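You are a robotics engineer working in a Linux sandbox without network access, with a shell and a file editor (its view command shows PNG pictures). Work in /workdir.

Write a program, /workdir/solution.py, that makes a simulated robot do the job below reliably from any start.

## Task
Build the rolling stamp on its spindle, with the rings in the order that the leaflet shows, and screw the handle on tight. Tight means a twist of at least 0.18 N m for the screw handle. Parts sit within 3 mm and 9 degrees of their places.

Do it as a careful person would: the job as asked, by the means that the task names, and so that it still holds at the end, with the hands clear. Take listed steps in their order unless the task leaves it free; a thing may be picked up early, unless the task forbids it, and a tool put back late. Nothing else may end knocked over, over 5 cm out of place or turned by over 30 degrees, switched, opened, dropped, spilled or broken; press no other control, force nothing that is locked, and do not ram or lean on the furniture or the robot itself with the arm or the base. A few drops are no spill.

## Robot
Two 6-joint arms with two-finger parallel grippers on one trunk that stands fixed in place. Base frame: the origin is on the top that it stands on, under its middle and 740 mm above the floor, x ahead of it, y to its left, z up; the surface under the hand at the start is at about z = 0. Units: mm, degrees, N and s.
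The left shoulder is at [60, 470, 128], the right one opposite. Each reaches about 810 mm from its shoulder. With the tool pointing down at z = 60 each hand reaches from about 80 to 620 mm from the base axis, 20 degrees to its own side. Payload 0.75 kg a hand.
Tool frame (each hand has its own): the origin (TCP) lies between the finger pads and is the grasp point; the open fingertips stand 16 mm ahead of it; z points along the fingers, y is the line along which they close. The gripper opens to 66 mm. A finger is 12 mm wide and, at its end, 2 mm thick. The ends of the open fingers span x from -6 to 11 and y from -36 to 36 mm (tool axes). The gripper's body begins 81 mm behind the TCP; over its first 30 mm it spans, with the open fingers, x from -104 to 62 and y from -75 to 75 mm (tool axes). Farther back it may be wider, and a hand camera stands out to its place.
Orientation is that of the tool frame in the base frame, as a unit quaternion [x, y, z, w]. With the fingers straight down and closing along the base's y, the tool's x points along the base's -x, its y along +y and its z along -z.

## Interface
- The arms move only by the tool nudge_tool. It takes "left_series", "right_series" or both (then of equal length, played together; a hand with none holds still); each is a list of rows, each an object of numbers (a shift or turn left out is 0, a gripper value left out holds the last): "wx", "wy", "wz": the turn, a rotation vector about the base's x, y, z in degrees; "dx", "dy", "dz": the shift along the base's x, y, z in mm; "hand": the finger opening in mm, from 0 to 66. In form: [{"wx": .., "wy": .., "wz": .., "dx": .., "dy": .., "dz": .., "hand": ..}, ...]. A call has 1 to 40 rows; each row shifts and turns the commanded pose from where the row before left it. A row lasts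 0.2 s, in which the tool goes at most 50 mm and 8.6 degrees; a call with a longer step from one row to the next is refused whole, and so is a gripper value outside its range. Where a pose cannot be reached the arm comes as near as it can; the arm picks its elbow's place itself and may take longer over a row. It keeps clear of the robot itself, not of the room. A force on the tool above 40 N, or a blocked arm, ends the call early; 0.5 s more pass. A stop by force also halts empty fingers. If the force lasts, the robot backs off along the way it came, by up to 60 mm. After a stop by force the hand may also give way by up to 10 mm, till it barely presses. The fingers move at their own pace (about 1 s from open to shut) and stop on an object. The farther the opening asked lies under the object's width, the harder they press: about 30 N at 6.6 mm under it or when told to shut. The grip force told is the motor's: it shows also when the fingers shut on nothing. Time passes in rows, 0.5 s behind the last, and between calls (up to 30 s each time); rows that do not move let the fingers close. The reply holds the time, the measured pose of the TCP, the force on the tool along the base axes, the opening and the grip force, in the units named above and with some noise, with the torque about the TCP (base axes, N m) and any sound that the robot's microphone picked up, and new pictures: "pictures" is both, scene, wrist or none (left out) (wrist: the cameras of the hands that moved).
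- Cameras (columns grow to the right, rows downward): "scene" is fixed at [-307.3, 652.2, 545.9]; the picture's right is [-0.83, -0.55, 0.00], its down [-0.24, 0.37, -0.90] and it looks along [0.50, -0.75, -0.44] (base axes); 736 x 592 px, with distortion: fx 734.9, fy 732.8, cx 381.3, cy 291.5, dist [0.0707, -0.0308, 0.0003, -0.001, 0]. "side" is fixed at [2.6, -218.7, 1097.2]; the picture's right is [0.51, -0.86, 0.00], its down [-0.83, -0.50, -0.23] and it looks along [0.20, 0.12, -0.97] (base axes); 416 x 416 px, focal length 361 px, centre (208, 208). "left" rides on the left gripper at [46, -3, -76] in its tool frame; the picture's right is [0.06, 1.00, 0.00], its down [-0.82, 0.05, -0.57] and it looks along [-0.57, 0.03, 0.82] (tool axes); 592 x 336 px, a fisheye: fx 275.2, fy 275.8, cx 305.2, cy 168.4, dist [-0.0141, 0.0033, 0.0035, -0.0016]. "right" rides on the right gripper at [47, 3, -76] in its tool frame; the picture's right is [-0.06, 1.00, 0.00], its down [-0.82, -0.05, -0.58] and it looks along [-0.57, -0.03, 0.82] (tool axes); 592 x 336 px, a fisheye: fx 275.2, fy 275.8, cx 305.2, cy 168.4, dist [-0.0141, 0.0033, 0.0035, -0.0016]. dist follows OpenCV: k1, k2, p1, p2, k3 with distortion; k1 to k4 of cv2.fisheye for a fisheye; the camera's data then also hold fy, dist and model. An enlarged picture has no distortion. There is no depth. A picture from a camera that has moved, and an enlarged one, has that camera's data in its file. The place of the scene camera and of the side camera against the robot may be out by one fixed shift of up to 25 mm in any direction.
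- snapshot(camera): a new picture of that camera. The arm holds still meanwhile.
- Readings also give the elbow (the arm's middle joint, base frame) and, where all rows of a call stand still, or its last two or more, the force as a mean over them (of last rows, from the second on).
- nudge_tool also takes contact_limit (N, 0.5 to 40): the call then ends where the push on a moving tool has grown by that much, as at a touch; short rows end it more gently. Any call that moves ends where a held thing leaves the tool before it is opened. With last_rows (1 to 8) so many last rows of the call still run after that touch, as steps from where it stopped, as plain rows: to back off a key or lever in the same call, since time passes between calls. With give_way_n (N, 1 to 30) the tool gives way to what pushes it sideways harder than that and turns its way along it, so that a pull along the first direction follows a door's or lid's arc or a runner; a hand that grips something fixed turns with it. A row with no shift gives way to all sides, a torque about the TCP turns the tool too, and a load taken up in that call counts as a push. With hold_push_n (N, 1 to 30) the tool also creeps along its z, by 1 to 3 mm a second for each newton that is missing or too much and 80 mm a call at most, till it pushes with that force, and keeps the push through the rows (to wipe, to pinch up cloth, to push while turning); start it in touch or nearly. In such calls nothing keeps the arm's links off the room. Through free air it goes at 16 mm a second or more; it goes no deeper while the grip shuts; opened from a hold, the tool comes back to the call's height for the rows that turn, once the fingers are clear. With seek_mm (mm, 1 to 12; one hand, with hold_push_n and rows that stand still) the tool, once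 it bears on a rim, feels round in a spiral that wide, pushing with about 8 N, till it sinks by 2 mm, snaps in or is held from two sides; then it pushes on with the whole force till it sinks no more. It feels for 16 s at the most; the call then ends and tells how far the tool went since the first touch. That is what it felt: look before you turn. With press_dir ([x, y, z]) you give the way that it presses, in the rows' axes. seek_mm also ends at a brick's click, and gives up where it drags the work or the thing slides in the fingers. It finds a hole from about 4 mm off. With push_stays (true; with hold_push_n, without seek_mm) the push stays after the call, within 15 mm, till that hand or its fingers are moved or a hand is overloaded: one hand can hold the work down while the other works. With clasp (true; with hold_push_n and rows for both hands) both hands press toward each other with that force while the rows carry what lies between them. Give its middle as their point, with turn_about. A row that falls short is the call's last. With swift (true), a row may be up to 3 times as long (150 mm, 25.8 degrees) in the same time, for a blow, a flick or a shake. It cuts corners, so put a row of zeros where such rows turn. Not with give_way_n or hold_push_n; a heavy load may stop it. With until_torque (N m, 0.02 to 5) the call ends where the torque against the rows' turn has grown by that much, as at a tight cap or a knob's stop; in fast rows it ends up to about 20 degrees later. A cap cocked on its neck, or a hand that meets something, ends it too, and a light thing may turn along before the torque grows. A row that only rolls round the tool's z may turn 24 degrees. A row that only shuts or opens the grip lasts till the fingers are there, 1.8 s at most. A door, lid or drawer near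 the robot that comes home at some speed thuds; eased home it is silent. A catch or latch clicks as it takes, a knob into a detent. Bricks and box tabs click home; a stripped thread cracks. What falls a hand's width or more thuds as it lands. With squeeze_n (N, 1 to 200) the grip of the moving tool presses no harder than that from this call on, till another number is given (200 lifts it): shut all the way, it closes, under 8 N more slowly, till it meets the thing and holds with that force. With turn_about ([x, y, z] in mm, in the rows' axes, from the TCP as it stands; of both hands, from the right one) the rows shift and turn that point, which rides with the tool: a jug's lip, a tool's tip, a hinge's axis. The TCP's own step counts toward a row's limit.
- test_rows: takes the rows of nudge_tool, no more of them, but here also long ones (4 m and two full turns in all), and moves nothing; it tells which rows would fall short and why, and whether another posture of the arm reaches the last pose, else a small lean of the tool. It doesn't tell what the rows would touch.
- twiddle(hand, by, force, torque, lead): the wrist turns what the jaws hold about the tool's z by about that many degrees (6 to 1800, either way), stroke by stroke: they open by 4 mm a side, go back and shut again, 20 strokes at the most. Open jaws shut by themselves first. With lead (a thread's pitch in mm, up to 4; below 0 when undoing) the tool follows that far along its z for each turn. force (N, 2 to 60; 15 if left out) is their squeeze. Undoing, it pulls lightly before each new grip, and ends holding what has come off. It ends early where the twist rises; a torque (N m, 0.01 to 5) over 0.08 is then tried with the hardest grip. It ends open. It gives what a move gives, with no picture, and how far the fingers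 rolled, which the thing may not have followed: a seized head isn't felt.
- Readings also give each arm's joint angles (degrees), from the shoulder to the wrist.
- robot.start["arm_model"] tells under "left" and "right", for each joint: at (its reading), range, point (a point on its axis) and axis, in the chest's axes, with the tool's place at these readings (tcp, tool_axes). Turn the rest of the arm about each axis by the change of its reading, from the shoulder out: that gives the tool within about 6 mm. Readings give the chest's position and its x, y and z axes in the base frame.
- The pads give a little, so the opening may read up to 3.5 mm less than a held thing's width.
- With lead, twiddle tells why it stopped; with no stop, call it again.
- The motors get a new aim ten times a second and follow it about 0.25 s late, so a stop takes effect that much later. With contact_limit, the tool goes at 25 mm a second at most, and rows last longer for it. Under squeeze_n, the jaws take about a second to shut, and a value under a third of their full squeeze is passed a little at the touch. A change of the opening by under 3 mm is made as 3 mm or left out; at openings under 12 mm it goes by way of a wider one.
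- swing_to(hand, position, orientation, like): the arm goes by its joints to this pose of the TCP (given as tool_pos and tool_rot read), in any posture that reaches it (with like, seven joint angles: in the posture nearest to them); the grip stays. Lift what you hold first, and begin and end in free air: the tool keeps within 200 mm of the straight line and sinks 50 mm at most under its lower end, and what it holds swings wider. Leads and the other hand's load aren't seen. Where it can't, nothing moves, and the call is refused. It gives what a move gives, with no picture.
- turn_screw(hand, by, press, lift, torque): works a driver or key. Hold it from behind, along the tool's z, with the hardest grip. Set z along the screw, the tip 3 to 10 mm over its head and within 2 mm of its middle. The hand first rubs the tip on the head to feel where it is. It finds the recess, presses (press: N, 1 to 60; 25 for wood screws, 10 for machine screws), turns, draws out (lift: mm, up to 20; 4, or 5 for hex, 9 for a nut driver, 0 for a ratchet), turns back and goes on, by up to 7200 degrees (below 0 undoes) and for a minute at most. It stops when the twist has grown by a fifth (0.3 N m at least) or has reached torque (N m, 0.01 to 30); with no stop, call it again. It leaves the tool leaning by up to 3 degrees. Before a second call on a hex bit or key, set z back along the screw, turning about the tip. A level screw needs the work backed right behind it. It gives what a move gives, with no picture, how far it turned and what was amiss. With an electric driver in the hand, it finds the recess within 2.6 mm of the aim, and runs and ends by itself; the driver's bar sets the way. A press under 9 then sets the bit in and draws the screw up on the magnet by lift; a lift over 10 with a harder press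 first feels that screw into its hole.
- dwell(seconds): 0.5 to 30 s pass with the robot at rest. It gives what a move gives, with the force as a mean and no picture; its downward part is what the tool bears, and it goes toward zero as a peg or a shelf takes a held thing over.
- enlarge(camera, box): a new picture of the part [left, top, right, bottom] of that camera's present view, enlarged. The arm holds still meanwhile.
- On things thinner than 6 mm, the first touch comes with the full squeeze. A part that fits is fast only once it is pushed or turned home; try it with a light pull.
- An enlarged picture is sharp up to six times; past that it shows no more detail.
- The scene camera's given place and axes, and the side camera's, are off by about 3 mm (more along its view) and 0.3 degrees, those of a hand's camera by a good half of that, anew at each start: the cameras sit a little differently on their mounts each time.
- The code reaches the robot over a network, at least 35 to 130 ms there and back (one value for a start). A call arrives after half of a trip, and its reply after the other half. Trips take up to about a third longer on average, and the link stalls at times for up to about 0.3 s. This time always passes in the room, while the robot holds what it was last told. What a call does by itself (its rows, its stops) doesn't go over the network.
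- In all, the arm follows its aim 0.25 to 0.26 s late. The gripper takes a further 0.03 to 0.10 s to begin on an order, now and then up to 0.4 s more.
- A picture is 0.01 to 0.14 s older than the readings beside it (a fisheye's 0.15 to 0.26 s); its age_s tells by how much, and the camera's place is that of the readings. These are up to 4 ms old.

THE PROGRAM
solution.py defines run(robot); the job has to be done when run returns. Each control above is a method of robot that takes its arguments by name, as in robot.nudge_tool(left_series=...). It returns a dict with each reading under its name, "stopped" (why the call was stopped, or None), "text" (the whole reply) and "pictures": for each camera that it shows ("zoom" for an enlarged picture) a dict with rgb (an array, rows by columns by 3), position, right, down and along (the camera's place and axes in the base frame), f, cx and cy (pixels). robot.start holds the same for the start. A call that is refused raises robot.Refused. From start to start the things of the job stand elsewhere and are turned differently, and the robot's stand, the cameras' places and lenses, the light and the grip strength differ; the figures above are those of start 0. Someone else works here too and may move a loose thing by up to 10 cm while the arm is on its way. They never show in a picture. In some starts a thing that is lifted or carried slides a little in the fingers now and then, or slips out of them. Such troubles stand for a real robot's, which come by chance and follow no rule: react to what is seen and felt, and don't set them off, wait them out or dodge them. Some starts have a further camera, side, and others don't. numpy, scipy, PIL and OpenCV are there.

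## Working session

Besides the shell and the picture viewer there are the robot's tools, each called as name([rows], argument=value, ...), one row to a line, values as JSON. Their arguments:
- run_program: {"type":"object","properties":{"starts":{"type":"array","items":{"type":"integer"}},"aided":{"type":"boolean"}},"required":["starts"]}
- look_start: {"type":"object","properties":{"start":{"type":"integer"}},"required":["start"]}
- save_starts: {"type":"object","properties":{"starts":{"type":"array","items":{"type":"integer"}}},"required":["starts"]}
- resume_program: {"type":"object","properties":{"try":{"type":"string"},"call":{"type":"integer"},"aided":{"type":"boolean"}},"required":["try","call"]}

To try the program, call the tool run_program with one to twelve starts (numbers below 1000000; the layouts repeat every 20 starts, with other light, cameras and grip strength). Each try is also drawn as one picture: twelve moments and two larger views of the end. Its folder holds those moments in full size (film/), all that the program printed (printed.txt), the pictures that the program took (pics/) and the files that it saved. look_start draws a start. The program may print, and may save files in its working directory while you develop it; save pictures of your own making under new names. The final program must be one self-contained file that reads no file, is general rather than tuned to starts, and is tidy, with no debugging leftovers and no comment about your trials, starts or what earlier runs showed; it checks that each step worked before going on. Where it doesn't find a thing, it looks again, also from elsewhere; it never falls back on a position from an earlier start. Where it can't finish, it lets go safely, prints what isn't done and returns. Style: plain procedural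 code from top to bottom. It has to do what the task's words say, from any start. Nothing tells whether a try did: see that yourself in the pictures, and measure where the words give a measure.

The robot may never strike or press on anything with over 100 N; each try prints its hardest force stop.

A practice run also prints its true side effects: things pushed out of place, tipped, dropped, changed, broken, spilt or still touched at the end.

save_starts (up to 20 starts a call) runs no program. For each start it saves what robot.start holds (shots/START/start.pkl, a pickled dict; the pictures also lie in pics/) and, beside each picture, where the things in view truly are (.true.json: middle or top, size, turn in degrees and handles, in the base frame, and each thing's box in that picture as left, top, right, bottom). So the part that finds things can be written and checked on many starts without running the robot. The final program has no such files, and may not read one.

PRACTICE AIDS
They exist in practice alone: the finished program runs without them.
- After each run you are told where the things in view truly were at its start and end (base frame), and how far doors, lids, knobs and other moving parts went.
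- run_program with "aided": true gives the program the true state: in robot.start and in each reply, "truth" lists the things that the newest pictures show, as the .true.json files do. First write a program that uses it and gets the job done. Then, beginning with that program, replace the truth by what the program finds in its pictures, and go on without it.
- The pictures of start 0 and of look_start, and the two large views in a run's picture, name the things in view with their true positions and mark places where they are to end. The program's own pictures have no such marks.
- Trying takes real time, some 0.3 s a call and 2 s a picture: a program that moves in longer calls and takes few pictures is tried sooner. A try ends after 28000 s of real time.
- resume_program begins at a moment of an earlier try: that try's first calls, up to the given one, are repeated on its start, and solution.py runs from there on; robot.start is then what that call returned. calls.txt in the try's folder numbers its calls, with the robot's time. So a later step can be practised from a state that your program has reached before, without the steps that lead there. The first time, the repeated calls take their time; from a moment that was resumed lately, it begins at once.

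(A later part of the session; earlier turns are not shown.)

```bash
cd /workdir && cat src/30_vision.py src/40_survey.py
```

```text
# ---------------------------------------------------------------- pictures

def photo(bot, arm, box=None):
    """A picture from the hand's camera, or an enlarged part of its view."""
    if box is None:
        picture = dict(call(bot, "snapshot", camera=arm["hand"])["pictures"][arm["hand"]])
    else:
        picture = dict(call(bot, "enlarge", camera=arm["hand"], box=box)["pictures"]["zoom"])
    u, _, vt = np.linalg.svd(np.c_[picture["right"], picture["down"], picture["along"]])
    joints = joints_now(bot, arm) - arm["offset"]
    picture.update(arm=arm, joints=joints, rgb=np.asarray(picture["rgb"], np.float32),
                   on_tool=inverse(forward(arm, joints)) @ arm["base"] @ pose(u @ vt, picture["position"]))
    picture["free"] = arm["free"] if box is None else None
    if box is None:
        arm["lens"] = picture
    return picture


def close_up(bot, arm, point, radius):
    """An enlarged picture of what lies within radius of this point."""
    view = dict(arm["lens"], joints=joints_now(bot, arm) - arm["offset"])
    half = np.clip(view["f"] * radius / norm(point - camera(view)[:3, 3]), 50, 150)
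    size = np.array(view["rgb"].shape[1::-1])
    corner = np.clip(pixels(view, point) - half, 0, size - 2 * half)
    return photo(bot, arm, [int(v) for v in (*corner, *(corner + 2 * half))])


def camera(picture):
    """The camera's pose in the base frame or, for a picture marked in_hand, in the tool frame."""
    arm = picture["arm"]
    tool = np.eye(4) if picture.get("in_hand") else forward(arm, picture["joints"] + arm["offset"])
    return tool @ arm["mount"] @ picture["on_tool"]


def pixels(picture, points, eye=None):
    """Where these points of the base frame lie in the picture."""
    X = carry(inverse(camera(picture) if eye is None else eye), points)
    if picture.get("model") == "fisheye":
        r = np.maximum(norm(X[..., :2]), 1e-9)
        angle = np.arctan2(r, X[..., 2])
        scale = angle * np.polyval([*picture["dist"][::-1], 1], angle ** 2) / r
    else:
        scale = 1 / np.maximum(X[..., 2], 1e-3)
    return X[..., :2] * scale[..., None] * [picture["f"], picture.get("fy", picture["f"])] + [picture["cx"], picture["cy"]]


def sample(image, uv):
    """The image's values at these pixels."""
    flat = np.asarray(uv, np.float32).reshape(np.shape(uv)[0], -1, 2)
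    values = cv2.remap(image, flat, None, cv2.INTER_LINEAR, borderMode=cv2.BORDER_REPLICATE)
    return values.reshape(np.shape(uv)[:-1] + image.shape[2:])


def in_view(picture, uv):
    """Which pixels lie in the picture and not on the open fingers."""
    height, width = picture["rgb"].shape[:2]
    inside = (uv[..., 0] > 1) & (uv[..., 0] < width - 2) & (uv[..., 1] > 1) & (uv[..., 1] < height - 2)
    return inside if picture["free"] is None else inside & (sample(picture["free"], uv) > 0.99)


def grid(centre, half, step):
    """Points of a level plane round centre; rows go along x and columns along y."""
    x, y = np.meshgrid(np.arange(-half[0], half[0], step), np.arange(-half[1], half[1], step), indexing="ij")
    return np.stack([x, y, 0 * x], -1) + centre


def peak(score, plane):
    return plane[np.unravel_index(score.argmax(), score.shape)]


def peaks(score, plane, least, count):
    """So many places of a plane, well apart, where the score is highest and over least."""
    found = []
    while score.max() > least and len(found) < count:
        found.append(peak(score, plane))
        score = np.where(norm(plane - found[-1]) < 70, least, score)
    return found


def from_above(picture, points):
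    """The colours that the picture shows at these points, and where it shows any."""
    uv = pixels(picture, points)
    steep = unit(camera(picture)[:3, 3] - points)[..., 2] > 0.3
    return sample(picture["rgb"], uv), in_view(picture, uv) & steep


def hue_of(rgb):
    """Hue in degrees, saturation from 0 to 1 and value from 0 to 255."""
    rgb = np.asarray(rgb, np.float32)
    return np.moveaxis(cv2.cvtColor(rgb.reshape(1, -1, 3), cv2.COLOR_RGB2HSV).reshape(rgb.shape), -1, 0)


# ---------------------------------------------------------------- outlines

def girth(points, sides):
    """Distance from the z axis; for a hexagon with corners along x, counted across the flats."""
    if not sides:
        return norm(points[..., :2])
    return np.abs(points @ heading(np.array([30.0, 90.0, 150.0])).T).max(-1)


def rim(z, radius, sides, count=60):
    """Points on a level circle or hexagon, and its direction at each."""
    angle = (np.arange(count) + 0.5) * 360 / count
    if not sides:
        return heading(angle) * radius + UP * z, heading(angle + 90)
    angle = angle[np.abs(wrap(angle, 60)) > 5]
    return heading(angle) * (radius / girth(heading(angle), 6))[:, None] + UP * z, heading(angle // 60 * 60 + 120)


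def outline(shape, eye):
    """Points on the edges of a shape that show from eye, and the edges' directions."""
    if "lines" in shape:
        steps = np.linspace(0.15, 0.85, 12)[:, None]
        edges = [(a + (b - a) * steps, np.tile(unit(b - a), (12, 1))) for a, b in shape["lines"]]
        return [np.concatenate(column) for column in zip(*edges)]
    edges = [rim(*ring) for ring in shape["rims"]]
    for low, high, radius, sides in shape.get("walls", ()):
        heights = np.linspace(low, high, int((high - low) / 2.5) + 3)[1:-1, None] * UP
        spread = np.degrees(np.arccos(min(1, radius / norm(eye[:2]))))
        angles = np.arange(0, 360, 60) if sides else bearing(eye) + np.array([-spread, spread])
        reach = radius / np.cos(np.radians(30)) if sides else radius
        edges += [(heading(float(a)) * reach + heights, np.tile(UP, (len(heights), 1))) for a in angles]
    points, directions = [np.concatenate(column) for column in zip(*edges)]
    probes = points[:, None] + unit(eye - points)[:, None] * np.geomspace(0.6, 200, 36)[:, None]
    hidden = np.zeros(probes.shape[:2], bool)
    for low, high, radius, sides in shape["solid"]:
        hidden |= (probes[..., 2] > low + 0.05) & (probes[..., 2] < high - 0.05) & (girth(probes, sides) < radius - 0.1)
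    if "bore" in shape:
        hidden &= girth(probes, shape["bore"][1]) > shape["bore"][0] + 0.1
    return points[~hidden.any(1)], directions[~hidden.any(1)]


def edges_near(picture, shape, T, reach):
    """Looks for an edge within reach mm of each outline point of the shape at T.

    Gives each edge's offset in pixels, its strength, the pixels a mm there, and how the offset
    follows the six ways in which the shape can move.
    """
    eye = camera(picture)
    points, directions = outline(shape, carry(inverse(T), eye[:3, 3]))
    X = carry(T, points)
    uv = pixels(picture, X, eye)
    seen = in_view(picture, uv) if len(uv) else np.zeros(0, bool)
    if not seen.any():
        return np.zeros(0), np.zeros(0), np.zeros(0), np.zeros((0, 6))
    X, uv, directions = X[seen], uv[seen], directions[seen] @ T[:3, :3].T
    along = unit(pixels(picture, X + 0.1 * directions, eye) - uv)
    across = along[:, ::-1] * [1, -1]
    scale = picture["f"] / norm(X - eye[:3, 3])
    span = max(reach * np.median(scale), 1.5)
    offsets = np.arange(-np.ceil(2 * span) - 2, np.ceil(2 * span) + 2.1) / 2
    line = uv[:, None] + offsets[:, None] * across[:, None]
    colours = sum(sample(picture["rgb"], line + k * along[:, None]) for k in (-1, 0, 1)) / 3
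    slope = norm(colours[:, 4:] - colours[:, :-4]) / 2
    offsets = offsets[2:-2]
    left, middle, right = slope[:, :-2], slope[:, 1:-1], slope[:, 2:]
    merit = np.sqrt(middle) * ((middle >= left) & (middle > right)) * np.exp(-(offsets[1:-1] / span) ** 2)
    rows, best = np.arange(len(uv)), merit.argmax(1)
    left, middle, right = left[rows, best], middle[rows, best], right[rows, best]
    found = offsets[best + 1] + np.clip(0.25 * (right - left) / (2 * middle - left - right + 1e-6), -0.3, 0.3)
    strength = np.where(merit[rows, best] > 0, middle, 0) * in_view(picture, uv + found[:, None] * across)
    pull = np.stack([((pixels(picture, X + 0.1 * e, eye) - uv) * across).sum(1) / 0.1 for e in np.eye(3)], 1)
    return found, strength, scale, np.c_[pull, np.radians(np.cross(X - T[:3, 3], pull))]


def fit_outline(pictures, shape, T, leeway, reaches):
    """Fit the shape's edges to the pictures, from the pose T and with that leeway in moved().

    Returns the pose, and the share of the outline that lies on edges.
    """
    change = np.zeros(6)
    for reach in reaches:
        found = [edges_near(picture, shape, moved(T, change), reach) for picture in pictures]
        offset, strength, scale, pull = [np.concatenate(column) for column in zip(*found)]
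        if len(offset) < 15:
            return T, 0.0
        step, width = np.zeros(6), np.maximum(0.35 * reach * scale, 0.6)
        for _ in range(5):
            miss = offset - pull @ step
            weight = np.minimum(strength / 12, 1) / (1 + (miss / width) ** 2) ** 2 / (2 * width) ** 2
            stiffness = np.diag(1 / np.square(leeway))
            step = np.linalg.solve((pull.T * weight) @ pull + stiffness, (pull.T * weight) @ offset - stiffness @ change)
        change += step
    on_edge = (np.abs(offset - pull @ step) < np.maximum(0.3 * scale, 0.8)) & (strength > 4)
    return moved(T, change), on_edge.mean()


def edge_merit(pictures, shape, T):
    """How much edge the pictures show right on the outline of the shape at T."""
    found = [edges_near(picture, shape, T, 0.8) for picture in pictures]
    return sum((np.minimum(strength, 20) * np.exp(-(offset / np.maximum(0.4 * scale, 0.7)) ** 2)).sum()
               for offset, strength, scale, _ in found)


# ---------------------------------------------------------------- rings and spacers

def band_mean(image, inner, outer, step):
    """The mean of the image over a round band, about each of its points."""
    r = norm(np.stack(np.meshgrid(*[np.arange(-int(outer / step) - 1, int(outer / step) + 2) * step] * 2), -1))
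    kernel = ((r >= inner) & (r <= outer)).astype(np.float32)
    return cv2.filter2D(image, -1, kernel / kernel.sum())


def discs_in(picture, centre, half, step=1.6):
    """The rings and spacers that the picture shows within half (x, y) of centre."""
    plane = grid(centre, np.add(half, 32), step)
    rgb, shown = from_above(picture, plane)
    eye, found = camera(picture)[:3, 3], []
    for shape in (RING, SPACER):
        bore, radius = shape["bore"][0], shape["radius"]
        band = (bore + 2.5, radius - 3, step)
        face = band_mean(rgb, *band)
        spread = np.sqrt(np.maximum(band_mean((rgb * rgb).sum(-1), *band) - (face * face).sum(-1), 0))
        contrast = np.minimum(norm(face - band_mean(rgb, 0, bore - 2.5, step)),
                              norm(face - band_mean(rgb, radius + 2, radius + 7, step)))
        hue, saturation, value = hue_of(face)
        likely = saturation > 0.33 if shape is RING else (saturation < 0.33) & (value > 90)
        score = contrast / (spread + 12) * likely * (band_mean(shown.astype(np.float32), *band) > 0.9)
        tops = np.argwhere((score == cv2.dilate(score, np.ones((15, 15)))) & (score > 0.7))
        for i, j in sorted(tops, key=lambda p: -score[tuple(p)])[:14]:
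            start = pose(p=plane[i, j] - UP * shape["height"] / 2)
            part = measure_disc([picture], shape, start, 0.06 * norm(eye - plane[i, j]))
            part.update(name=name_of(shape, face[i, j]), colour=face[i, j], score=score[i, j])
            if part["match"] > 0.55:
                found.append(part)
    return found


def measure_disc(pictures, shape, T, leeway, lean=12.0):
    """Fit a ring or spacer near the pose T, with the turn of a ring's hexagon."""
    loose = [leeway] * 3 + [lean, lean, 10.0]
    top = {**shape, "rims": shape["rims"][:2]}
    rounded = {**shape, "rims": [shape["rims"][0], (shape["height"] / 2, 1.03 * shape["bore"][0], 0)]}
    T, _ = fit_outline(pictures, rounded, T, loose, (5, 3.5, 2.5))
    if shape is RING:
        T = max((T @ spun(spin) for spin in range(0, 60, 10)), key=lambda option: edge_merit(pictures, shape, option))
    T, match = fit_outline(pictures, top, T, loose, (2, 1.3, 0.8, 0.8))
    return {"shape": shape, "pose": T, "match": match}


def name_of(shape, colour):
    """A spacer's or ring's name. Where the red is overexposed, hues look yellower than they are."""
    if shape is SPACER:
        return "spacer"
    hue = hue_of(colour)[0] - 5 * (colour[0] > 252)
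    return min(HUES, key=lambda name: abs(wrap(hue - HUES[name])))


# ---------------------------------------------------------------- the handle in pictures

def reddened(picture, red=150, light=100, blur=0.5):
    """The picture as redness and lightness, on a log scale, which sets the dark handle off from shadows."""
    log = np.log(cv2.GaussianBlur(picture["rgb"], (0, 0), blur) + 5)
    return {**picture, "rgb": np.stack([red * (log[..., 0] - log[..., 1]), light * log.mean(-1)], -1)}


def stands(T):
    return T[2, 2] > 0.9


def lying_handle(yaw, place):
    return pose(turn([0, 0, yaw]) @ turn([0, 95, 0]), place)


def likeness(picture, T, plane, step):
    """How well the handle's silhouette fits a reddened picture, with the pose T moved to each point of a level plane."""
    eye, reach = camera(picture)[:3, 3], int(66 / step)
    inner = np.zeros((2 * reach + 1,) * 2, np.uint8)
    for low, high, radius, sides in HANDLE["solid"]:
        rays = carry(T, np.concatenate([rim(z, radius, sides)[0] for z in (low, high)])) - eye
        spots = (eye + rays * ((T[2, 3] - eye[2]) / rays[:, 2:]) - T[:3, 3])[:, 1::-1] / step + reach
        cv2.fillConvexPoly(inner, cv2.convexHull(np.round(spots * 8).astype(np.int32)), 1, shift=3)
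    outer = cv2.dilate(inner, np.ones((2 * int(5 / step) + 1,) * 2)) - inner
    red, shown = from_above(picture, plane)
    red = red[..., 0]
    stats = []
    for mask in (inner, outer):
        share, mean, square = [cv2.filter2D(np.float32(shown * red ** power), -1, np.float32(mask / mask.sum()),
                                            borderType=cv2.BORDER_CONSTANT) for power in (0, 1, 2)]
        mean, square = mean / np.maximum(share, 0.01), square / np.maximum(share, 0.01)
        stats.append((share, mean, np.maximum(square - mean ** 2, 0)))
    (share, mean, spread), (share_out, mean_out, spread_out) = stats
    return (mean - mean_out) / np.sqrt(spread + spread_out + 150) * (share > 0.8) * (share_out > 0.5)


def measure_handle(picture, starts, leeway):
    """Fit the handle to a picture from each of these poses. Returns the best pose and its match."""
    pictures = [reddened(picture)]
    fits = [fit_outline(pictures, HANDLE, T, leeway, (4, 3, 2, 1.3, 0.8, 0.8)) for T in starts]
    return max(fits, key=lambda fit: fit[1] * edge_merit(pictures, HANDLE, fit[0]))


def refine_handle(picture, T):
    """Fit a handle that stands or lies about at T. Returns its pose and the match."""
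    if stands(T):
        starts = [T @ spun(spin) for spin in (0, 15, -15, 30)]
    else:
        across = unit(np.cross(UP, T[:3, 2]))
< truncated lines 300-322 >
...rt([p["rgb"] for p in pictures], axis=0)[-3:].mean(0), free=None)
    tool = forward(arm, brightest["joints"] + arm["offset"])
    fits = [fit_outline([brightest], FINGERS, tool @ pose(p=(x, 0, z)), [3, 3, 3, 0.2, 0.2, 0.2], (3, 3, 2, 1.2, 0.6, 0.6))
            for x, z in ((0, 0), (-2.5, 4), (2.5, -4), (2.5, 3), (-2.5, -3))]
    seen, match = max(fits, key=lambda fit: fit[1])
    note("fingers", match, (inverse(tool) @ seen)[:3, 3])  #DBG
    if match > 0.7:
        arm["mount"] = arm["by_fingers"] = inverse(seen) @ tool @ arm["mount"]
    light = brightest["rgb"].max(-1)
    arm["free"] = cv2.erode((light > 0.55 * np.median(light[:80, 150:450])).astype(np.float32), np.ones((5, 5)))
    for picture in pictures:
        picture["free"] = arm["free"]


def top_of(part):
    return carry(part["pose"], UP * part["shape"]["height"] / 2)


def sightings(picture, centre=TABLE_MIDDLE, half=TABLE_HALF):
    """The sure finds of discs_in(), each with its line of sight in the camera's frame."""
    found = [part for part in discs_in(picture, centre, half) if part["score"] > 1.5 and part["match"] > 0.7]
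    for part in found:
        part.update(picture=picture, ray=unit(carry(inverse(camera(picture)), top_of(part))))
    return found


def alike(a, b):
    """Whether two finds can be the same part."""
    return a["shape"] is b["shape"] and (a["shape"] is SPACER
                                         or abs(wrap(hue_of(a["colour"])[0] - hue_of(b["colour"])[0])) < 14)


def gather(finds, gate):
    """Group the finds of the same part. Each group comes with the middle of the part's top."""
    groups = []
    for find in sorted(finds, key=lambda f: -(camera(f["picture"])[:3, :3] @ f["ray"])[2], reverse=True):
        eye = camera(find["picture"])
        ray = eye[:3, :3] @ find["ray"]
        place = eye[:3, 3] + ray * (BOARD_TOP / 2 + 2 + find["shape"]["height"] - eye[2, 3]) / ray[2]
        near = [(norm(np.cross(np.mean(places, 0) - place, ray)), k) for k, (group, places) in enumerate(groups)
                if alike(group[0], find) and not any(f["picture"] is find["picture"] for f in group)]
        if near and min(near)[0] < gate[find["shape"] is SPACER]:
            for column, item in zip(groups[min(near)[1]], (find, place)):
                column.append(item)
        else:
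            groups.append(([find], [place]))
    return [(group, np.mean(places, 0)) for group, places in groups]


def adjust(arms, groups, tolerance, flat):
    """Bundle adjustment: the arms' errors and the parts' places that explain the finds.

    With flat, a part that lies about as high as the board or the table is taken to lie on it.
    """
    finds = [(k, find) for k, (group, _) in enumerate(groups) for find in group]
    owner = np.array([k for k, _ in finds])
    side = np.array([HANDS.index(f["picture"]["arm"]["hand"]) for _, f in finds])
    joints = np.array([f["picture"]["joints"] for _, f in finds])
    on_tool = np.array([f["picture"]["on_tool"] for _, f in finds])
    rays = np.array([f["ray"] for _, f in finds])
    places = np.array([place for _, place in groups])
    heights = np.array([group[0]["shape"]["height"] for group, _ in groups])
    level = heights + np.where(places[:, 2] - heights > BOARD_TOP / 2, BOARD_TOP, 0)
    if flat:
        firmness = np.where(np.abs(places[:, 2] - level) < 2.5, 3.0, 0.1)
    else:
        level, firmness = heights + BOARD_TOP - 2, 0.25
    usual = np.array([1, 0.4, 0.5, 2.5, 1.5, 2,  0.3, 0.4, 0.3, 0.2, 0.2, 0.2,  4, 2.5, 1.5, 0.3, 0.3, 0.05] * 2)

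    def corrected(arm, errors):
        return {**arm, "errors": errors, "offset": errors[:6], "base": moved_about(arm["shoulder"], errors[12:]),
                "mount": moved_about(UP * 16, errors[6:12]) @ arm["by_fingers"]}

    def misses(x):
        eyes = np.zeros((len(finds), 4, 4))
        for k, errors in enumerate(x[:36].reshape(2, 18)):
            arm = corrected(arms[k], errors)
            eyes[side == k] = forward(arm, joints[side == k] + arm["offset"]) @ arm["mount"] @ on_tool[side == k]
        seen = np.einsum("nji,nj->ni", eyes[:, :3, :3], x[36:].reshape(-1, 3)[owner] - eyes[:, :3, 3])
        return (unit(seen) - rays) * finds[0][1]["picture"]["f"]

    def residuals(x):
        miss = misses(x)
        squared = (miss ** 2).sum(1, keepdims=True) / tolerance ** 2 + 1e-9
        robust = miss * np.sqrt(np.log1p(squared) / squared)
        return np.r_[robust.ravel() / 0.3, x[:36] / usual, (x[38::3] - level) * firmness]

    x = least_squares(residuals, np.r_[arms[0]["errors"], arms[1]["errors"], places.ravel()], max_nfev=25, ftol=1e-4).x
    for arm, errors in zip(arms, x[:36].reshape(2, 18)):
        arm.update(corrected(arm, errors))
    miss = norm(misses(x))
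    if flat: note("adjust", len(groups), len(finds), "median %.2f" % np.median(miss), "out", (miss > 2).sum(), x[:18], x[18:36])  #DBG
    return [([f for (j, f), m in zip(finds, miss) if j == k and m < 2.5 * tolerance], place)
            for k, place in enumerate(x[36:].reshape(-1, 3))]


def calibrate(arms, finds):
    """Calibrate the arms on the finds. Returns the finds by part, with the middle of each part's top."""
    for gate, tolerance in (((70, 30), 8.0), ((30, 25), 3.0), ((15, 15), 1.0)):
        groups = [(group, place) for group, place in gather(finds, gate) if len(group) > 1]
        if sum(len(group) for group, _ in groups) < 25:
            raise Failed("too few parts in sight")
        groups = adjust(arms, groups, tolerance, flat=False)
    return adjust(arms, [(group, place) for group, place in groups if len(group) > 1], 1.0, flat=True)


def mosaic(pictures, plane):
    """The median colour that the pictures show at each point of a plane (0 where none shows it)."""
    views = [from_above(picture, plane) for picture in pictures]
    ordered = np.sort([np.where(shown[..., None], rgb, 999) for rgb, shown in views], axis=0)
    middle = np.sum([shown for _, shown in views], axis=0) // 2
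    return np.take_along_axis(ordered, np.minimum(middle, len(views) - 1)[None, ..., None], 0)[0] % 999


def find_board(world, pictures):
    """Find the wooden stand that holds the spindle, and how the grey board round it is turned."""
    plane = grid(TABLE_MIDDLE * [1, 1, 0] + UP * BOARD_TOP, TABLE_HALF, 3.0)
    rgb = mosaic(pictures, plane)
    warmth = np.log((rgb[..., 0] + 5) / (rgb[..., 2] + 5))
    around = band_mean(warmth, 55, 66, 3.0)
    uneven = np.sqrt(np.maximum(band_mean(warmth ** 2, 55, 66, 3.0) - around ** 2, 0))
    fits = [fit_outline(pictures, STAND, pose(p=middle * [1, 1, 0]), [8, 8, 0.3, 0.1, 0.1, 0.1], (6, 4, 2, 1, 1))
            for middle in peaks(band_mean(warmth, 0, 46, 3.0) - around - uneven, plane, 0.0, 5)]
    T, match = max(fits, key=lambda fit: fit[1], default=(None, 0.0))
    note("stand", T[:3, 3], match)  #DBG
    if match < 0.45:
        raise Failed("the spindle's stand was not found")
    world["spindle"], world["leaflet"] = T[:2, 3], (0.0, LEAFLET_HALF + 100)
    grey = np.median(rgb[np.abs(norm(plane[..., :2] - T[:2, 3]) - 80) < 20], axis=0)
    is_grey = (norm(unit(rgb) - unit(grey)) < 0.08) & (np.abs(np.log(norm(rgb) + 1) - np.log(norm(grey))) < 0.45)
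    covered = lambda yaw: (on_board({**world, "yaw": yaw}, plane[is_grey]) > 0).sum()
    world["yaw"] = max(np.arange(-90, 90, 3.0), key=covered)
    world["yaw"] = max(world["yaw"] + np.arange(-3, 3, 0.25), key=covered)


def spot_handle(world, pictures):
    """The places where a dark brown thing of the handle's size lies, the likeliest first."""
    plane = grid(TABLE_MIDDLE * [1, 1, 0] + UP * 24, TABLE_HALF, 3.0)
    rgb = mosaic(pictures, plane)
    light = np.median(rgb.max(-1)[on_board(world, plane) > 0])
    hue, saturation, value = hue_of(rgb)
    brown = (np.abs(wrap(hue - 15)) < 22) & (saturation > 0.2) & (value < light)
    for x, y, radius, _ in posts(world):
        brown &= norm(plane[..., :2] - (x, y)) > radius + 8
    brown = brown.astype(np.float32)
    score = band_mean(brown, 0, 18, 3.0) - 3 * band_mean(brown, 55, 70, 3.0)
    score[(off_leaflet(world, plane) < 0) | (plane[..., 0] < -95)] = 0
    note("handle spots", peaks(score, plane, 0.3, 3), score.max())  #DBG
    return peaks(score, plane, 0.3, 3)


def survey(bot, world):
    """Look over the whole table with both hands, each time from other places. Returns the pictures."""
    pictures, change = [], [0, 6, -6][world["surveys"] % 3] * np.array([1, 2, 1, -2, 0])
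    world["surveys"] += 1
    for arm in bot["arms"]:
        park(bot, world, arm)
    for arm in bot["arms"]:
        taken = []
        for view in VIEWS:
            T = next((T for T in (over_table(arm, *(view + change)), over_table(arm, *view))
                      if strain(world, arm, T) < np.inf), None)
            if T is not None:
                travel(bot, world, arm, T)
                taken.append(photo(bot, arm))
        park(bot, world, arm)
        if arm["free"] is None:
            find_fingers(arm, taken)
        pictures += taken
    return pictures


def meeting_point(group, near):
    """Where the lines of sight of a group of finds meet; one line alone gives its point nearest to near."""
    eyes = np.array([camera(find["picture"]) for find in group])
    rays = np.einsum("nij,nj->ni", eyes[:, :3, :3], [find["ray"] for find in group])
    across = np.eye(3) - rays[:, :, None] * rays[:, None]
    return near + np.linalg.solve(across.sum(0) + 0.01 * np.eye(3), np.einsum("nij,nj->i", across, eyes[:, :3, 3] - near))


def lying_at(group, top):
    """The part that a group of finds shows, with its top's middle at top."""
    best = max(group, key=lambda find: find["match"] * unit(camera(find["picture"])[:3, 3] - top)[2])
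    shape = best["shape"]
    start = pose(best["pose"][:3, :3], top - UP * shape["height"] / 2)
    part = measure_disc([find["picture"] for find in group], shape, start, 2.0)
    return {**part, "name": name_of(shape, np.median([find["colour"] for find in group], axis=0))}


def take_stock(bot, world):
    """Survey the table, and note where the spindle and the loose parts are.

    The first survey also calibrates the arms.
    """
    pictures = survey(bot, world)
    finds = [find for picture in pictures for find in sightings(picture)]
    if "spindle" in world:
        groups = [(group, meeting_point(group, place)) for group, place in gather(finds, (22, 18))]
    else:
        groups = calibrate(bot["arms"], finds)
    find_board(world, pictures)
    world["loose"] = []
    for group, top in sorted(groups, key=lambda g: -len(g[0])):
        sure = len(group) > 1 or any(find["score"] > 2.2 and find["match"] > 0.8 for find in group)
        if sure and top[2] < SEAT_TOP and all(norm(top - top_of(part)) > 25 for part in world["loose"]):
            world["loose"].append(lying_at(group, top))
    note("stock", [(part["name"], part["pose"][:3, 3].round().tolist(), round(between(part["pose"][:3, 2], UP))) for part in world["loose"]])  #DBG
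    for spot in spot_handle(world, pictures) if world["top"] < STUD_TOP else []:
        if find_handle(bot, world, spot):
            break


def look_at(bot, world, point, distance, tilts, arms, yaws=range(0, 360, 15)):
    """Bring a camera to where it sees the point just beyond the fingertips. Returns that arm."""
    R = np.array([tool_axes(yaw, tilt) for yaw in yaws for tilt in tilts])
    options = []
    for arm, extra in itertools.product(arms, (0, 40, 90, 150)):
        poses = pose(R, point - R @ (arm["lens"]["on_tool"][:3, 3] + (distance + extra) * unit([-0.3, 0, 1])))
        cost = strain(world, arm, poses, margin=16) + extra / 3
        options.append((cost.min(), arm, poses[cost.argmin()]))
    cost, arm, T = min(options, key=lambda option: option[0])
    if cost == np.inf:
        raise Failed("no camera can be brought to look there")
    make_way(bot, world, arm)
    travel(bot, world, arm, T)
    return arm


# ---------------------------------------------------------------- the leaflet

def order_in(picture, world):
    """The rings' order, lowest first, in the leaflet's drawing of the finished stamp, or None.

    That is the one place where all six colours stand at full strength in a close, even column.
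    It also tells where the leaflet stands along the board.
    """
    step = 0.6
    rise, aside = np.meshgrid(np.arange(-90, 150, step), np.arange(-300, 300, step), indexing="ij")
    page = leaflet_middle(world) + np.stack([0.5 * rise, aside, 0.87 * rise], -1) @ turn([0, 0, world["yaw"]]).T
    uv = pixels(picture, page)
    hue, saturation, value = hue_of(sample(cv2.GaussianBlur(picture["rgb"] / paper_in(picture) * 200, (0, 0), 0.8), uv))
    nearest = np.where(in_view(picture, uv), np.argmin([np.abs(wrap(hue - h)) for h, _, _ in INKS.values()], axis=0), -1)
    masks = [(nearest == k) & (np.abs(wrap(hue - h)) < 25) & (saturation > least) & (value > 35) & (value < most)
             for k, (h, least, most) in enumerate(INKS.values())]
    window = np.array([70, 18]) / step
    counts = [cv2.boxFilter(mask.astype(np.float32), -1, tuple(int(v) for v in window[::-1]), normalize=False) for mask in masks]
    fewest = cv2.blur(np.min(counts, axis=0), (15, 15))
    if fewest.max() < 40:
        return None
    centre = np.array(np.unravel_index(fewest.argmax(), fewest.shape))
    spots = [np.argwhere(mask) for mask in masks]
    heights, across = step * np.array([np.median(s[(np.abs(s - centre) < window * 0.6).all(1)], axis=0) for s in spots]).T
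    steps = np.diff(np.sort(heights))
    note("leaflet", fewest.max(), steps, across - across.mean())  #DBG
    if np.abs(steps / steps.mean() - 1).max() > 0.45 or np.ptp(across) > 1.2 * steps.mean():
        return None
    world["leaflet"] = (aside[0, 0] + across.mean() - DRAWING_ASIDE, LEAFLET_HALF + 8)
    note("leaflet aside", world["leaflet"])  #DBG
    return [list(INKS)[k] for k in np.argsort(heights)]


def paper_in(picture):
    """The colour of the brightest large part of the picture."""
    colours = picture["rgb"][::4, ::4].reshape(-1, 3)
    low, high = np.percentile(colours.min(1), [75, 95])
    return np.median(colours[(colours.min(1) >= low) & (colours.min(1) <= high)], axis=0)


def leaflet_middle(world, aside=0.0):
    """A point of the leaflet's lower row, which leans behind the board."""
    return np.r_[world["spindle"], 65] + turn([0, 0, world["yaw"]]) @ [260, aside, 0]


def read_leaflet(bot, world):
    """The rings' order, once two pictures of the leaflet agree on it."""
    read = []
    for aside, distance in ((-100, 330), (-50, 290), (-150, 290), (0, 330), (-100, 250), (80, 330), (-200, 330)):
        point = leaflet_middle(world, aside)
        arm = look_at(bot, world, point, distance, (35, 45), bot["arms"], world["yaw"] + np.arange(-40, 41, 10))
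        order = order_in(close_up(bot, arm, point, 130), world)
        if order and order in read:
            return order
        read.append(order)
    raise Failed("the leaflet could not be read")
```

```bash
cd /workdir && cat src/50_discs.py
```

```text
# ---------------------------------------------------------------- taking and putting down

def floor_under(world, points, margin=0.0):
    return BOARD_TOP * (on_board(world, points) > -margin)


def tips(poses, width, opening):
    """The fingertips' corners, from shut on this width to open, for each tool pose."""
    corners = [(x, side * y, 16.65) for x in (-2.2, 2.8, 7.8) for side in (-1, 1) for y in (width / 2, opening / 2 + 3)]
    return np.einsum("nij,sj->nsi", poses[:, :3, :3], corners) + poses[:, None, :3, 3]


def opening_for(shape):
    return min(66.0, 2 * shape["radius"] + 18)


def forget(world, part):
    world["loose"] = [other for other in world["loose"] if other is not part]


def refresh(world, picture, centre, half):
    """Note rings and spacers that the picture shows in new places."""
    for find in sightings(picture, centre, half):
        place = find["pose"][:3, 3]
        known = any(part["name"] == find["name"] and norm(np.cross(part["pose"][:3, 3] - place, camera(picture)[:3, :3] @ find["ray"])) < 12
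                    for part in world["loose"])
        if not known and find["score"] > 2.2 and find["match"] > 0.8 and norm(place[:2] - world["spindle"]) > 55 and -12 < place[2] < 45:
            note("new place", find["name"], place, find["score"], find["match"])  #DBG
            if find["name"] != "spacer":
                world["loose"] = [part for part in world["loose"] if part["name"] != find["name"]]
            world["loose"].append({key: find[key] for key in ("name", "shape", "pose")})


def take(bot, world, arm, part, grip):
    """From just above it, go down to the grip, shut the fingers on the part and lift it."""
    slide(bot, arm, shifted(grip, UP * 16))
    settle(bot, arm, shifted(grip, UP * 16), level=1.5, height=3)
    if slide(bot, arm, shifted(grip, UP * 1.5), step=5, contact_limit=22) or not settle(bot, arm, grip, level=1.3, height=0.8):
        miss = tool_now(bot, arm)[:3, 3] - grip[:3, 3]
        if norm(miss[:2]) > 2.5 or abs(miss[2]) > 1.8:
            raise Failed(f"the fingers did not get down to the {part['name']}")
    tool = tool_now(bot, arm)
    opening = fingers(bot, arm, 0)
    note("shut", part["name"], opening, tool_now(bot, arm)[:3, 3] - tool[:3, 3])  #DBG
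    if not -4.5 < opening - part["shape"]["width"] < 5:
        fingers(bot, arm, opening_for(part["shape"]))
        raise Failed(f"the fingers missed the {part['name']}")
    forget(world, part)
    held = inverse(tool) @ part["pose"]
    arm["held"] = {**part, "pose": shifted(held, [0, -held[1, 3], 0])}
    if slide(bot, arm, shifted(tool, UP * 45), step=12) or not holding(bot, arm):
        raise Failed(f"the {part['name']} slipped out")


def holding(bot, arm):
    return arm["held"] is not None and reading(bot, arm, "opening") > arm["held"]["shape"]["width"] - 6


def free_spots(world, step):
    """Points on the board with room round them, and how much room each has."""
    spots = grid(np.r_[world["spindle"], BOARD_TOP], (330, 330), step).reshape(-1, 3)
    things = posts(world)
    room = np.minimum((norm(spots[:, None, :2] - things[:, :2]) - things[:, 2]).min(1), on_board(world, spots) + 10)
    enough = room > min(55, room.max() - 5)
    return spots[enough], room[enough]


def resting_cost(world, arm, held, rests):
    """How awkward it is to put the held part down in each of these poses."""
    tools, opening = rests @ inverse(held["pose"]), opening_for(held["shape"])
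    cost = strain(world, arm, tools, opening, ("held", "floor"))
    cost[tips(tools, opening, opening)[..., 2].min(1) < BOARD_TOP - 1] = np.inf
    return cost + strain(world, arm, shifted(tools, UP * 45), opening, ("held",))


def put_down(bot, world, arm, rest):
    """Lower the held part onto the board in the pose rest, let go and draw back. Returns the part."""
    tool = rest @ inverse(arm["held"]["pose"])
    travel(bot, world, arm, shifted(tool, UP * 45))
    slide(bot, arm, shifted(tool, UP * 8), step=12)
    if not holding(bot, arm):
        raise Failed(f"the {arm['held']['name']} slipped out")
    if not slide(bot, arm, shifted(tool, UP * 1.5), step=4, contact_limit=16):
        settle(bot, arm, shifted(tool, UP * 0.8), level=3, height=0.7, tries=3)
    part = {**arm["held"], "pose": tool_now(bot, arm) @ arm["held"]["pose"]}
    fingers(bot, arm, min(66, part["shape"]["width"] + 30))
    arm["held"] = None
    world["loose"].append(part)
    now = tool_now(bot, arm)
    slide(bot, arm, shifted(now, unit(UP - now[:3, 2]) * 60), step=15)
    return part


# ---------------------------------------------------------------- rings and spacers

def shape_of(name):
    return {"spacer": SPACER, "handle": HANDLE}.get(name, RING)


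def fingertip_grips(world, part, R):
    """With the tool axes R (many), the poses that take a ring or spacer by the fingertips,
    and how far the fingertips then reach below its top."""
    shape, centre = part["shape"], part["pose"][:3, 3]
    poses = pose(R, centre - R @ [4.7, 0, 13.5])
    corners = tips(poses, shape["width"], opening_for(shape))
    underside = centre[2] - shape["height"] / 2
    error = underside - floor_under(world, centre)
    floor = floor_under(world, corners, 2.5) + (error if abs(error) < 2.5 else 0)
    poses[:, 2, 3] += np.maximum(floor + 2.3 - corners[..., 2], underside + 2.3 - corners[..., 2]).max(1)
    return poses, underside + shape["height"] - tips(poses, shape["width"], shape["width"])[..., 2].min(1)


def on_spindle(world, spins, height):
    return pose(np.array([turn([0, 0, spin]) for spin in spins]), np.r_[world["spindle"], height])


def threading_cost(world, arm, shape, held):
    """For parts held in these poses (many): the ways to turn them on the spindle, and how awkward each is."""
    spins = world["yaw"] + np.arange(0, 360, 60 if shape is RING else 20)
    low = max(world["top"] + shape["height"] / 2, STUD_TOP - 70)
    return spins, sum(strain(world, arm, on_spindle(world, spins, height) @ inverse(held)[:, None], shape["width"] + 14,
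                             ("held", "stack", "shaft")) for height in (STUD_TOP + 45, low))


def plan_grips(world, arm, part, R):
    """The grips with the tool axes R (many), and what each costs, counting the way onto the spindle."""
    shape, normal = part["shape"], part["pose"][:3, 2]
    grips, reach = fingertip_grips(world, part, R)
    cost = strain(world, arm, grips, opening_for(shape), (part, "floor"), margin=2.5)
    cost += strain(world, arm, shifted(grips, UP * 38), opening_for(shape)) / 2
    cost += np.where(reach > 3.2, 8 * np.maximum(5.5 - reach, 0), np.inf) + 150 * np.maximum(np.abs(R[:, :, 1] @ normal) - 0.06, 0)
    cost += np.abs(np.degrees(np.arccos(np.clip(-R[:, :, 2] @ normal, -1, 1))) - TILT) * 0.6
    cost[np.abs(R[:, :, 1] @ normal) > 0.26] = np.inf
    if np.isfinite(cost).any():
        held = inverse(grips[np.isfinite(cost)]) @ part["pose"]
        cost[np.isfinite(cost)] += np.minimum(threading_cost(world, arm, shape, held)[1].min(1), 150)
    return grips, cost


def best_grip(world, arms, part):
    """The cheapest grip on a ring or spacer: its cost, the arm and the tool's pose."""
    R = np.array([tool_axes(yaw, tilt) for yaw in np.arange(0, 360, 7.5) for tilt in (0, 15, 30, 40, 50)])
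    plans = [(arm, *plan_grips(world, arm, part, R)) for arm in arms]
    return min(((cost.min(), arm, grips[cost.argmin()]) for arm, grips, cost in plans), key=lambda plan: plan[0])


def measure_close(bot, arm, part):
    """Measure a lying ring or spacer in an enlarged picture. Returns whether it is there."""
    picture = close_up(bot, arm, top_of(part), part["shape"]["radius"] + 22)
    found = measure_disc([picture], part["shape"], part["pose"], 4.0)
    if found["match"] < 0.75:
        others = [find for find in discs_in(picture, top_of(part), (20, 20)) if find["name"] == part["name"]]
        found = max(others + [found], key=lambda find: find["match"])
    note("close", part["name"], "%.2f" % found["match"], found["pose"][:3, 3] - part["pose"][:3, 3], found["pose"][2, 3], between(found["pose"][:3, 2], UP))  #DBG
    keep("fit", (part["shape"], found["pose"]))  #DBG
    face = carry(found["pose"], rim(part["shape"]["height"] / 2, part["shape"]["radius"] - 5, 0)[0])
    colour = np.median(sample(picture["rgb"], pixels(picture, face)), axis=0)
    if found["match"] < 0.6 or name_of(part["shape"], colour) != part["name"]:
        return False
    part["pose"] = found["pose"]
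    return True


def pick_disc(bot, world, name):
    """Find a ring or spacer of this name and take it up. Returns the arm that holds it."""
    for _ in range(6):
        plans = [(*best_grip(world, bot["arms"], part), part) for part in world["loose"] if part["name"] == name]
        if not plans:
            raise Failed(f"no {name} in sight")
        cost, arm, grip, part = min(plans, key=lambda plan: plan[0])
        note("plan", name, arm["hand"], "%.0f" % cost, part["pose"][:3, 3], joints_for(arm, grip))  #DBG
        if cost == np.inf:
            raise Failed(f"no way to grip the {name}")
        make_way(bot, world, arm)
        fingers(bot, arm, 66)
        travel(bot, world, arm, shifted(grip, UP * 38))
        refresh(world, photo(bot, arm), top_of(part), (130, 130))
        if not any(part is other for other in world["loose"]):
            continue
        if not measure_close(bot, arm, part):
            forget(world, part)
            look_round(bot, world, top_of(part), [arm])
            continue
        grips, costs = plan_grips(world, arm, part, grip[None, :3, :3])
        if costs[0] < cost + 20:
            fingers(bot, arm, opening_for(part["shape"]))
            take(bot, world, arm, part, grips[0])
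            return arm
    raise Failed(f"the {name} could not be taken up")


def look_round(bot, world, point, arms):
    """Look from higher up, and from two sides, at what lies round a point."""
    yaws = np.arange(0, 360, 15)
    for _ in range(2):
        arm = look_at(bot, world, point, 300, (-15, 0), arms, yaws)
        refresh(world, photo(bot, arm), point, (200, 200))
        yaws = yaws[np.abs(wrap(yaws + 90 - bearing(tool_now(bot, arm)[:3, 1]))) > 50]


def measure_held(bot, arm, picture):
    """Measure how the ring or spacer sits in the fingers. Returns whether that worked."""
    shape = arm["held"]["shape"]
    tool = forward(arm, picture["joints"] + arm["offset"])
    best = {"match": 0}
    for shift, lean in itertools.product(((0, 0, 0), (0, 0, 4), (4, 0, 0), (-4, 0, 0), (0, 0, -4)), (0, 15, -15)):
        found = measure_disc([picture], shape, tool @ moved(arm["held"]["pose"], np.r_[shift, 0, lean, 0]), 3.0)
        found["pose"], _ = fit_outline([picture], shape, found["pose"], [2, 2, 2, 5, 5, 5], (0.8, 0.5))
        best = max(best, found, key=lambda find: find["match"])
        if best["match"] > 0.8:
            break
    held = inverse(tool) @ best["pose"]
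    note("held", "%.2f" % best["match"], held[:3, 3] - arm["held"]["pose"][:3, 3], turn_of(held[:3, :3] @ arm["held"]["pose"][:3, :3].T))  #DBG
    keep("fit", (shape, best["pose"]))  #DBG
    if best["match"] > 0.55:
        arm["held"]["pose"] = held
    return best["match"] > 0.55


def measure_tip(world, picture):
    """The pose of the stud's top with the shaft's hexagon, as this picture shows it."""
    expected = pose(turn([0, 0, world["yaw"]]), np.r_[world["spindle"], STUD_TOP])
    shape = {**TIP, "walls": [(max(-70, world["top"] + 12 - STUD_TOP), -20, 7, 6), TIP["walls"][1]]} if world["top"] < 178 else {**TIP, "walls": TIP["walls"][1:]}
    fits = [fit_outline([picture], shape, shifted(expected, heading(angle) * off), [2.5, 2.5, 0.5, 0.5, 0.5, 2.5], (2, 1.5, 1, 0.6, 0.5))
            for off, angle in [(0, 0.0)] + [(2.5, float(angle)) for angle in range(0, 360, 60)]]
    T, match = max(fits, key=lambda fit: fit[1] - 0.02 * norm(fit[0][:3, 3] - expected[:3, 3]))
    note("tip", "%.2f" % match, T[:3, 3] - expected[:3, 3], turn_of(T[:3, :3] @ expected[:3, :3].T))  #DBG
    keep("fit", (shape, T))  #DBG
    return T if match > 0.4 else expected


def hover(bot, world, arm):
    """Hold the part over the spindle and measure both. Returns the part's place on the stud's top."""
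    shape = arm["held"]["shape"]
    for _ in range(4):
        spins, cost = threading_cost(world, arm, shape, arm["held"]["pose"][None])
        if cost.min() == np.inf:
            raise Failed(f"the {arm['held']['name']} sits badly in the fingers")
        spin = spins[cost.argmin()]
        travel(bot, world, arm, on_spindle(world, [spin], STUD_TOP + 45)[0] @ inverse(arm["held"]["pose"]))
        picture = close_up(bot, arm, np.r_[world["spindle"], STUD_TOP + 22], 52)
        if not holding(bot, arm) or not measure_held(bot, arm, picture):
            raise Failed(f"the {arm['held']['name']} is not seen in the fingers")
        now = tool_now(bot, arm) @ arm["held"]["pose"]
        tip = measure_tip(world, picture)
        yaw = bearing(now[:3, 0])
        if shape is RING:
            yaw += wrap(bearing(tip[:3, 0]) - yaw, 60)
        place = pose(turn([0, 0, yaw]), tip[:3, 3] + UP * shape["height"] / 2)
        if norm(turn_of(place[:3, :3] @ now[:3, :3].T)) < 8:
            return place
    raise Failed(f"the {arm['held']['name']} does not keep still in the fingers")


def thread(bot, world, arm):
    """Pass the held ring or spacer down the shaft, let it go and draw the hand back."""
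    shape, name = arm["held"]["shape"], arm["held"]["name"]
    drop = STUD_TOP - world["top"]
    for wiggle in (0, 0, 5, -5):
        top = hover(bot, world, arm) @ spun(wiggle) @ inverse(arm["held"]["pose"])
        depths = np.linspace(0, drop - 1.5, 24)
        q = joints_for(arm, shifted(np.tile(top, (24, 1, 1)), -UP * depths[:, None]))
        fine = (clearance(world, arm, q, shape["width"], ("held", "stack")) > 1) & (joint_room(arm, q) > 0)
        deepest = depths[max(np.cumprod(fine).sum() - 1, 0)]
        slide(bot, arm, shifted(top, UP * 6), step=12)
        settle(bot, arm, shifted(top, UP * 4), level=0.8, height=2)
        stopped = slide(bot, arm, shifted(top, -UP * 9), step=4, contact_limit=20)
        if not stopped:
            settle(bot, arm, shifted(top, -UP * 9), level=1.0, height=2, tries=3)
            for _ in range(2):
                if not stopped and top[2, 3] - tool_now(bot, arm)[2, 3] < deepest - 3:
                    stopped = slide(bot, arm, shifted(top, -UP * deepest), step=5, contact_limit=22)
        now = tool_now(bot, arm)
        depth = top[2, 3] - now[2, 3]
        note("down", name, "%.1f of %.1f (%.1f)" % (depth, deepest, drop), (now[:3, 3] - top[:3, 3])[:2], reading(bot, arm, "wrist_force"), reading(bot, arm, "opening"))  #DBG
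        if depth > min(32, deepest - 3.5) or not holding(bot, arm):
            break
        slide(bot, arm, shifted(now, UP * (depth + 30)), step=8)
    else:
        raise Failed(f"the {name} does not go onto the shaft")
    fingers(bot, arm, min(66, shape["width"] + 24))
    arm["held"] = None
    draw_back(bot, world, arm)


def draw_back(bot, world, arm):
    """Take the open fingers from round the spindle."""
    now = tool_now(bot, arm)
    back = unit(-now[:3, 2] + np.cross(now[:3, 1], UP) * np.sign(now[:3, 0] @ np.cross(now[:3, 1], UP)) * 0.4)
    for distance in (70, 100, 130, 160):
        T = shifted(now, back * distance)
        if clearance(world, arm, joints_for(arm, T), reading(bot, arm, "opening"))[0] > 16:
            break
    slide(bot, arm, T, step=15, rest=2)


def seated(bot, world, arm, name):
    """Whether a picture shows this ring or spacer lying on top of the stack."""
    shape = shape_of(name)
    expected = on_spindle(world, [world["yaw"]], world["top"] + shape["height"] / 2)[0]
    picture = close_up(bot, arm, expected[:3, 3], 50)
    top = {**shape, "rims": shape["rims"][:1]}
    T, match = fit_outline([picture], top, expected, [1.5, 1.5, 1.5, 2, 2, 0.1], (3, 2, 1.2, 0.8, 0.6))
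    face = carry(T, rim(shape["height"] / 2, shape["radius"] - 2.5, 0)[0])
    colour = np.median(sample(picture["rgb"], pixels(picture, face)), axis=0)
    right = hue_of(colour)[1] < 0.35 if shape is SPACER else hue_of(colour)[1] > 0.3 and name_of(shape, colour) == name
    note("seated", name, "%.2f" % match, T[:3, 3] - expected[:3, 3], between(T[:3, 2], UP), hue_of(colour))  #DBG
    keep("fit", (top, T))  #DBG
    return right and match > 0.5 and abs(T[2, 3] - expected[2, 3]) < 3
```

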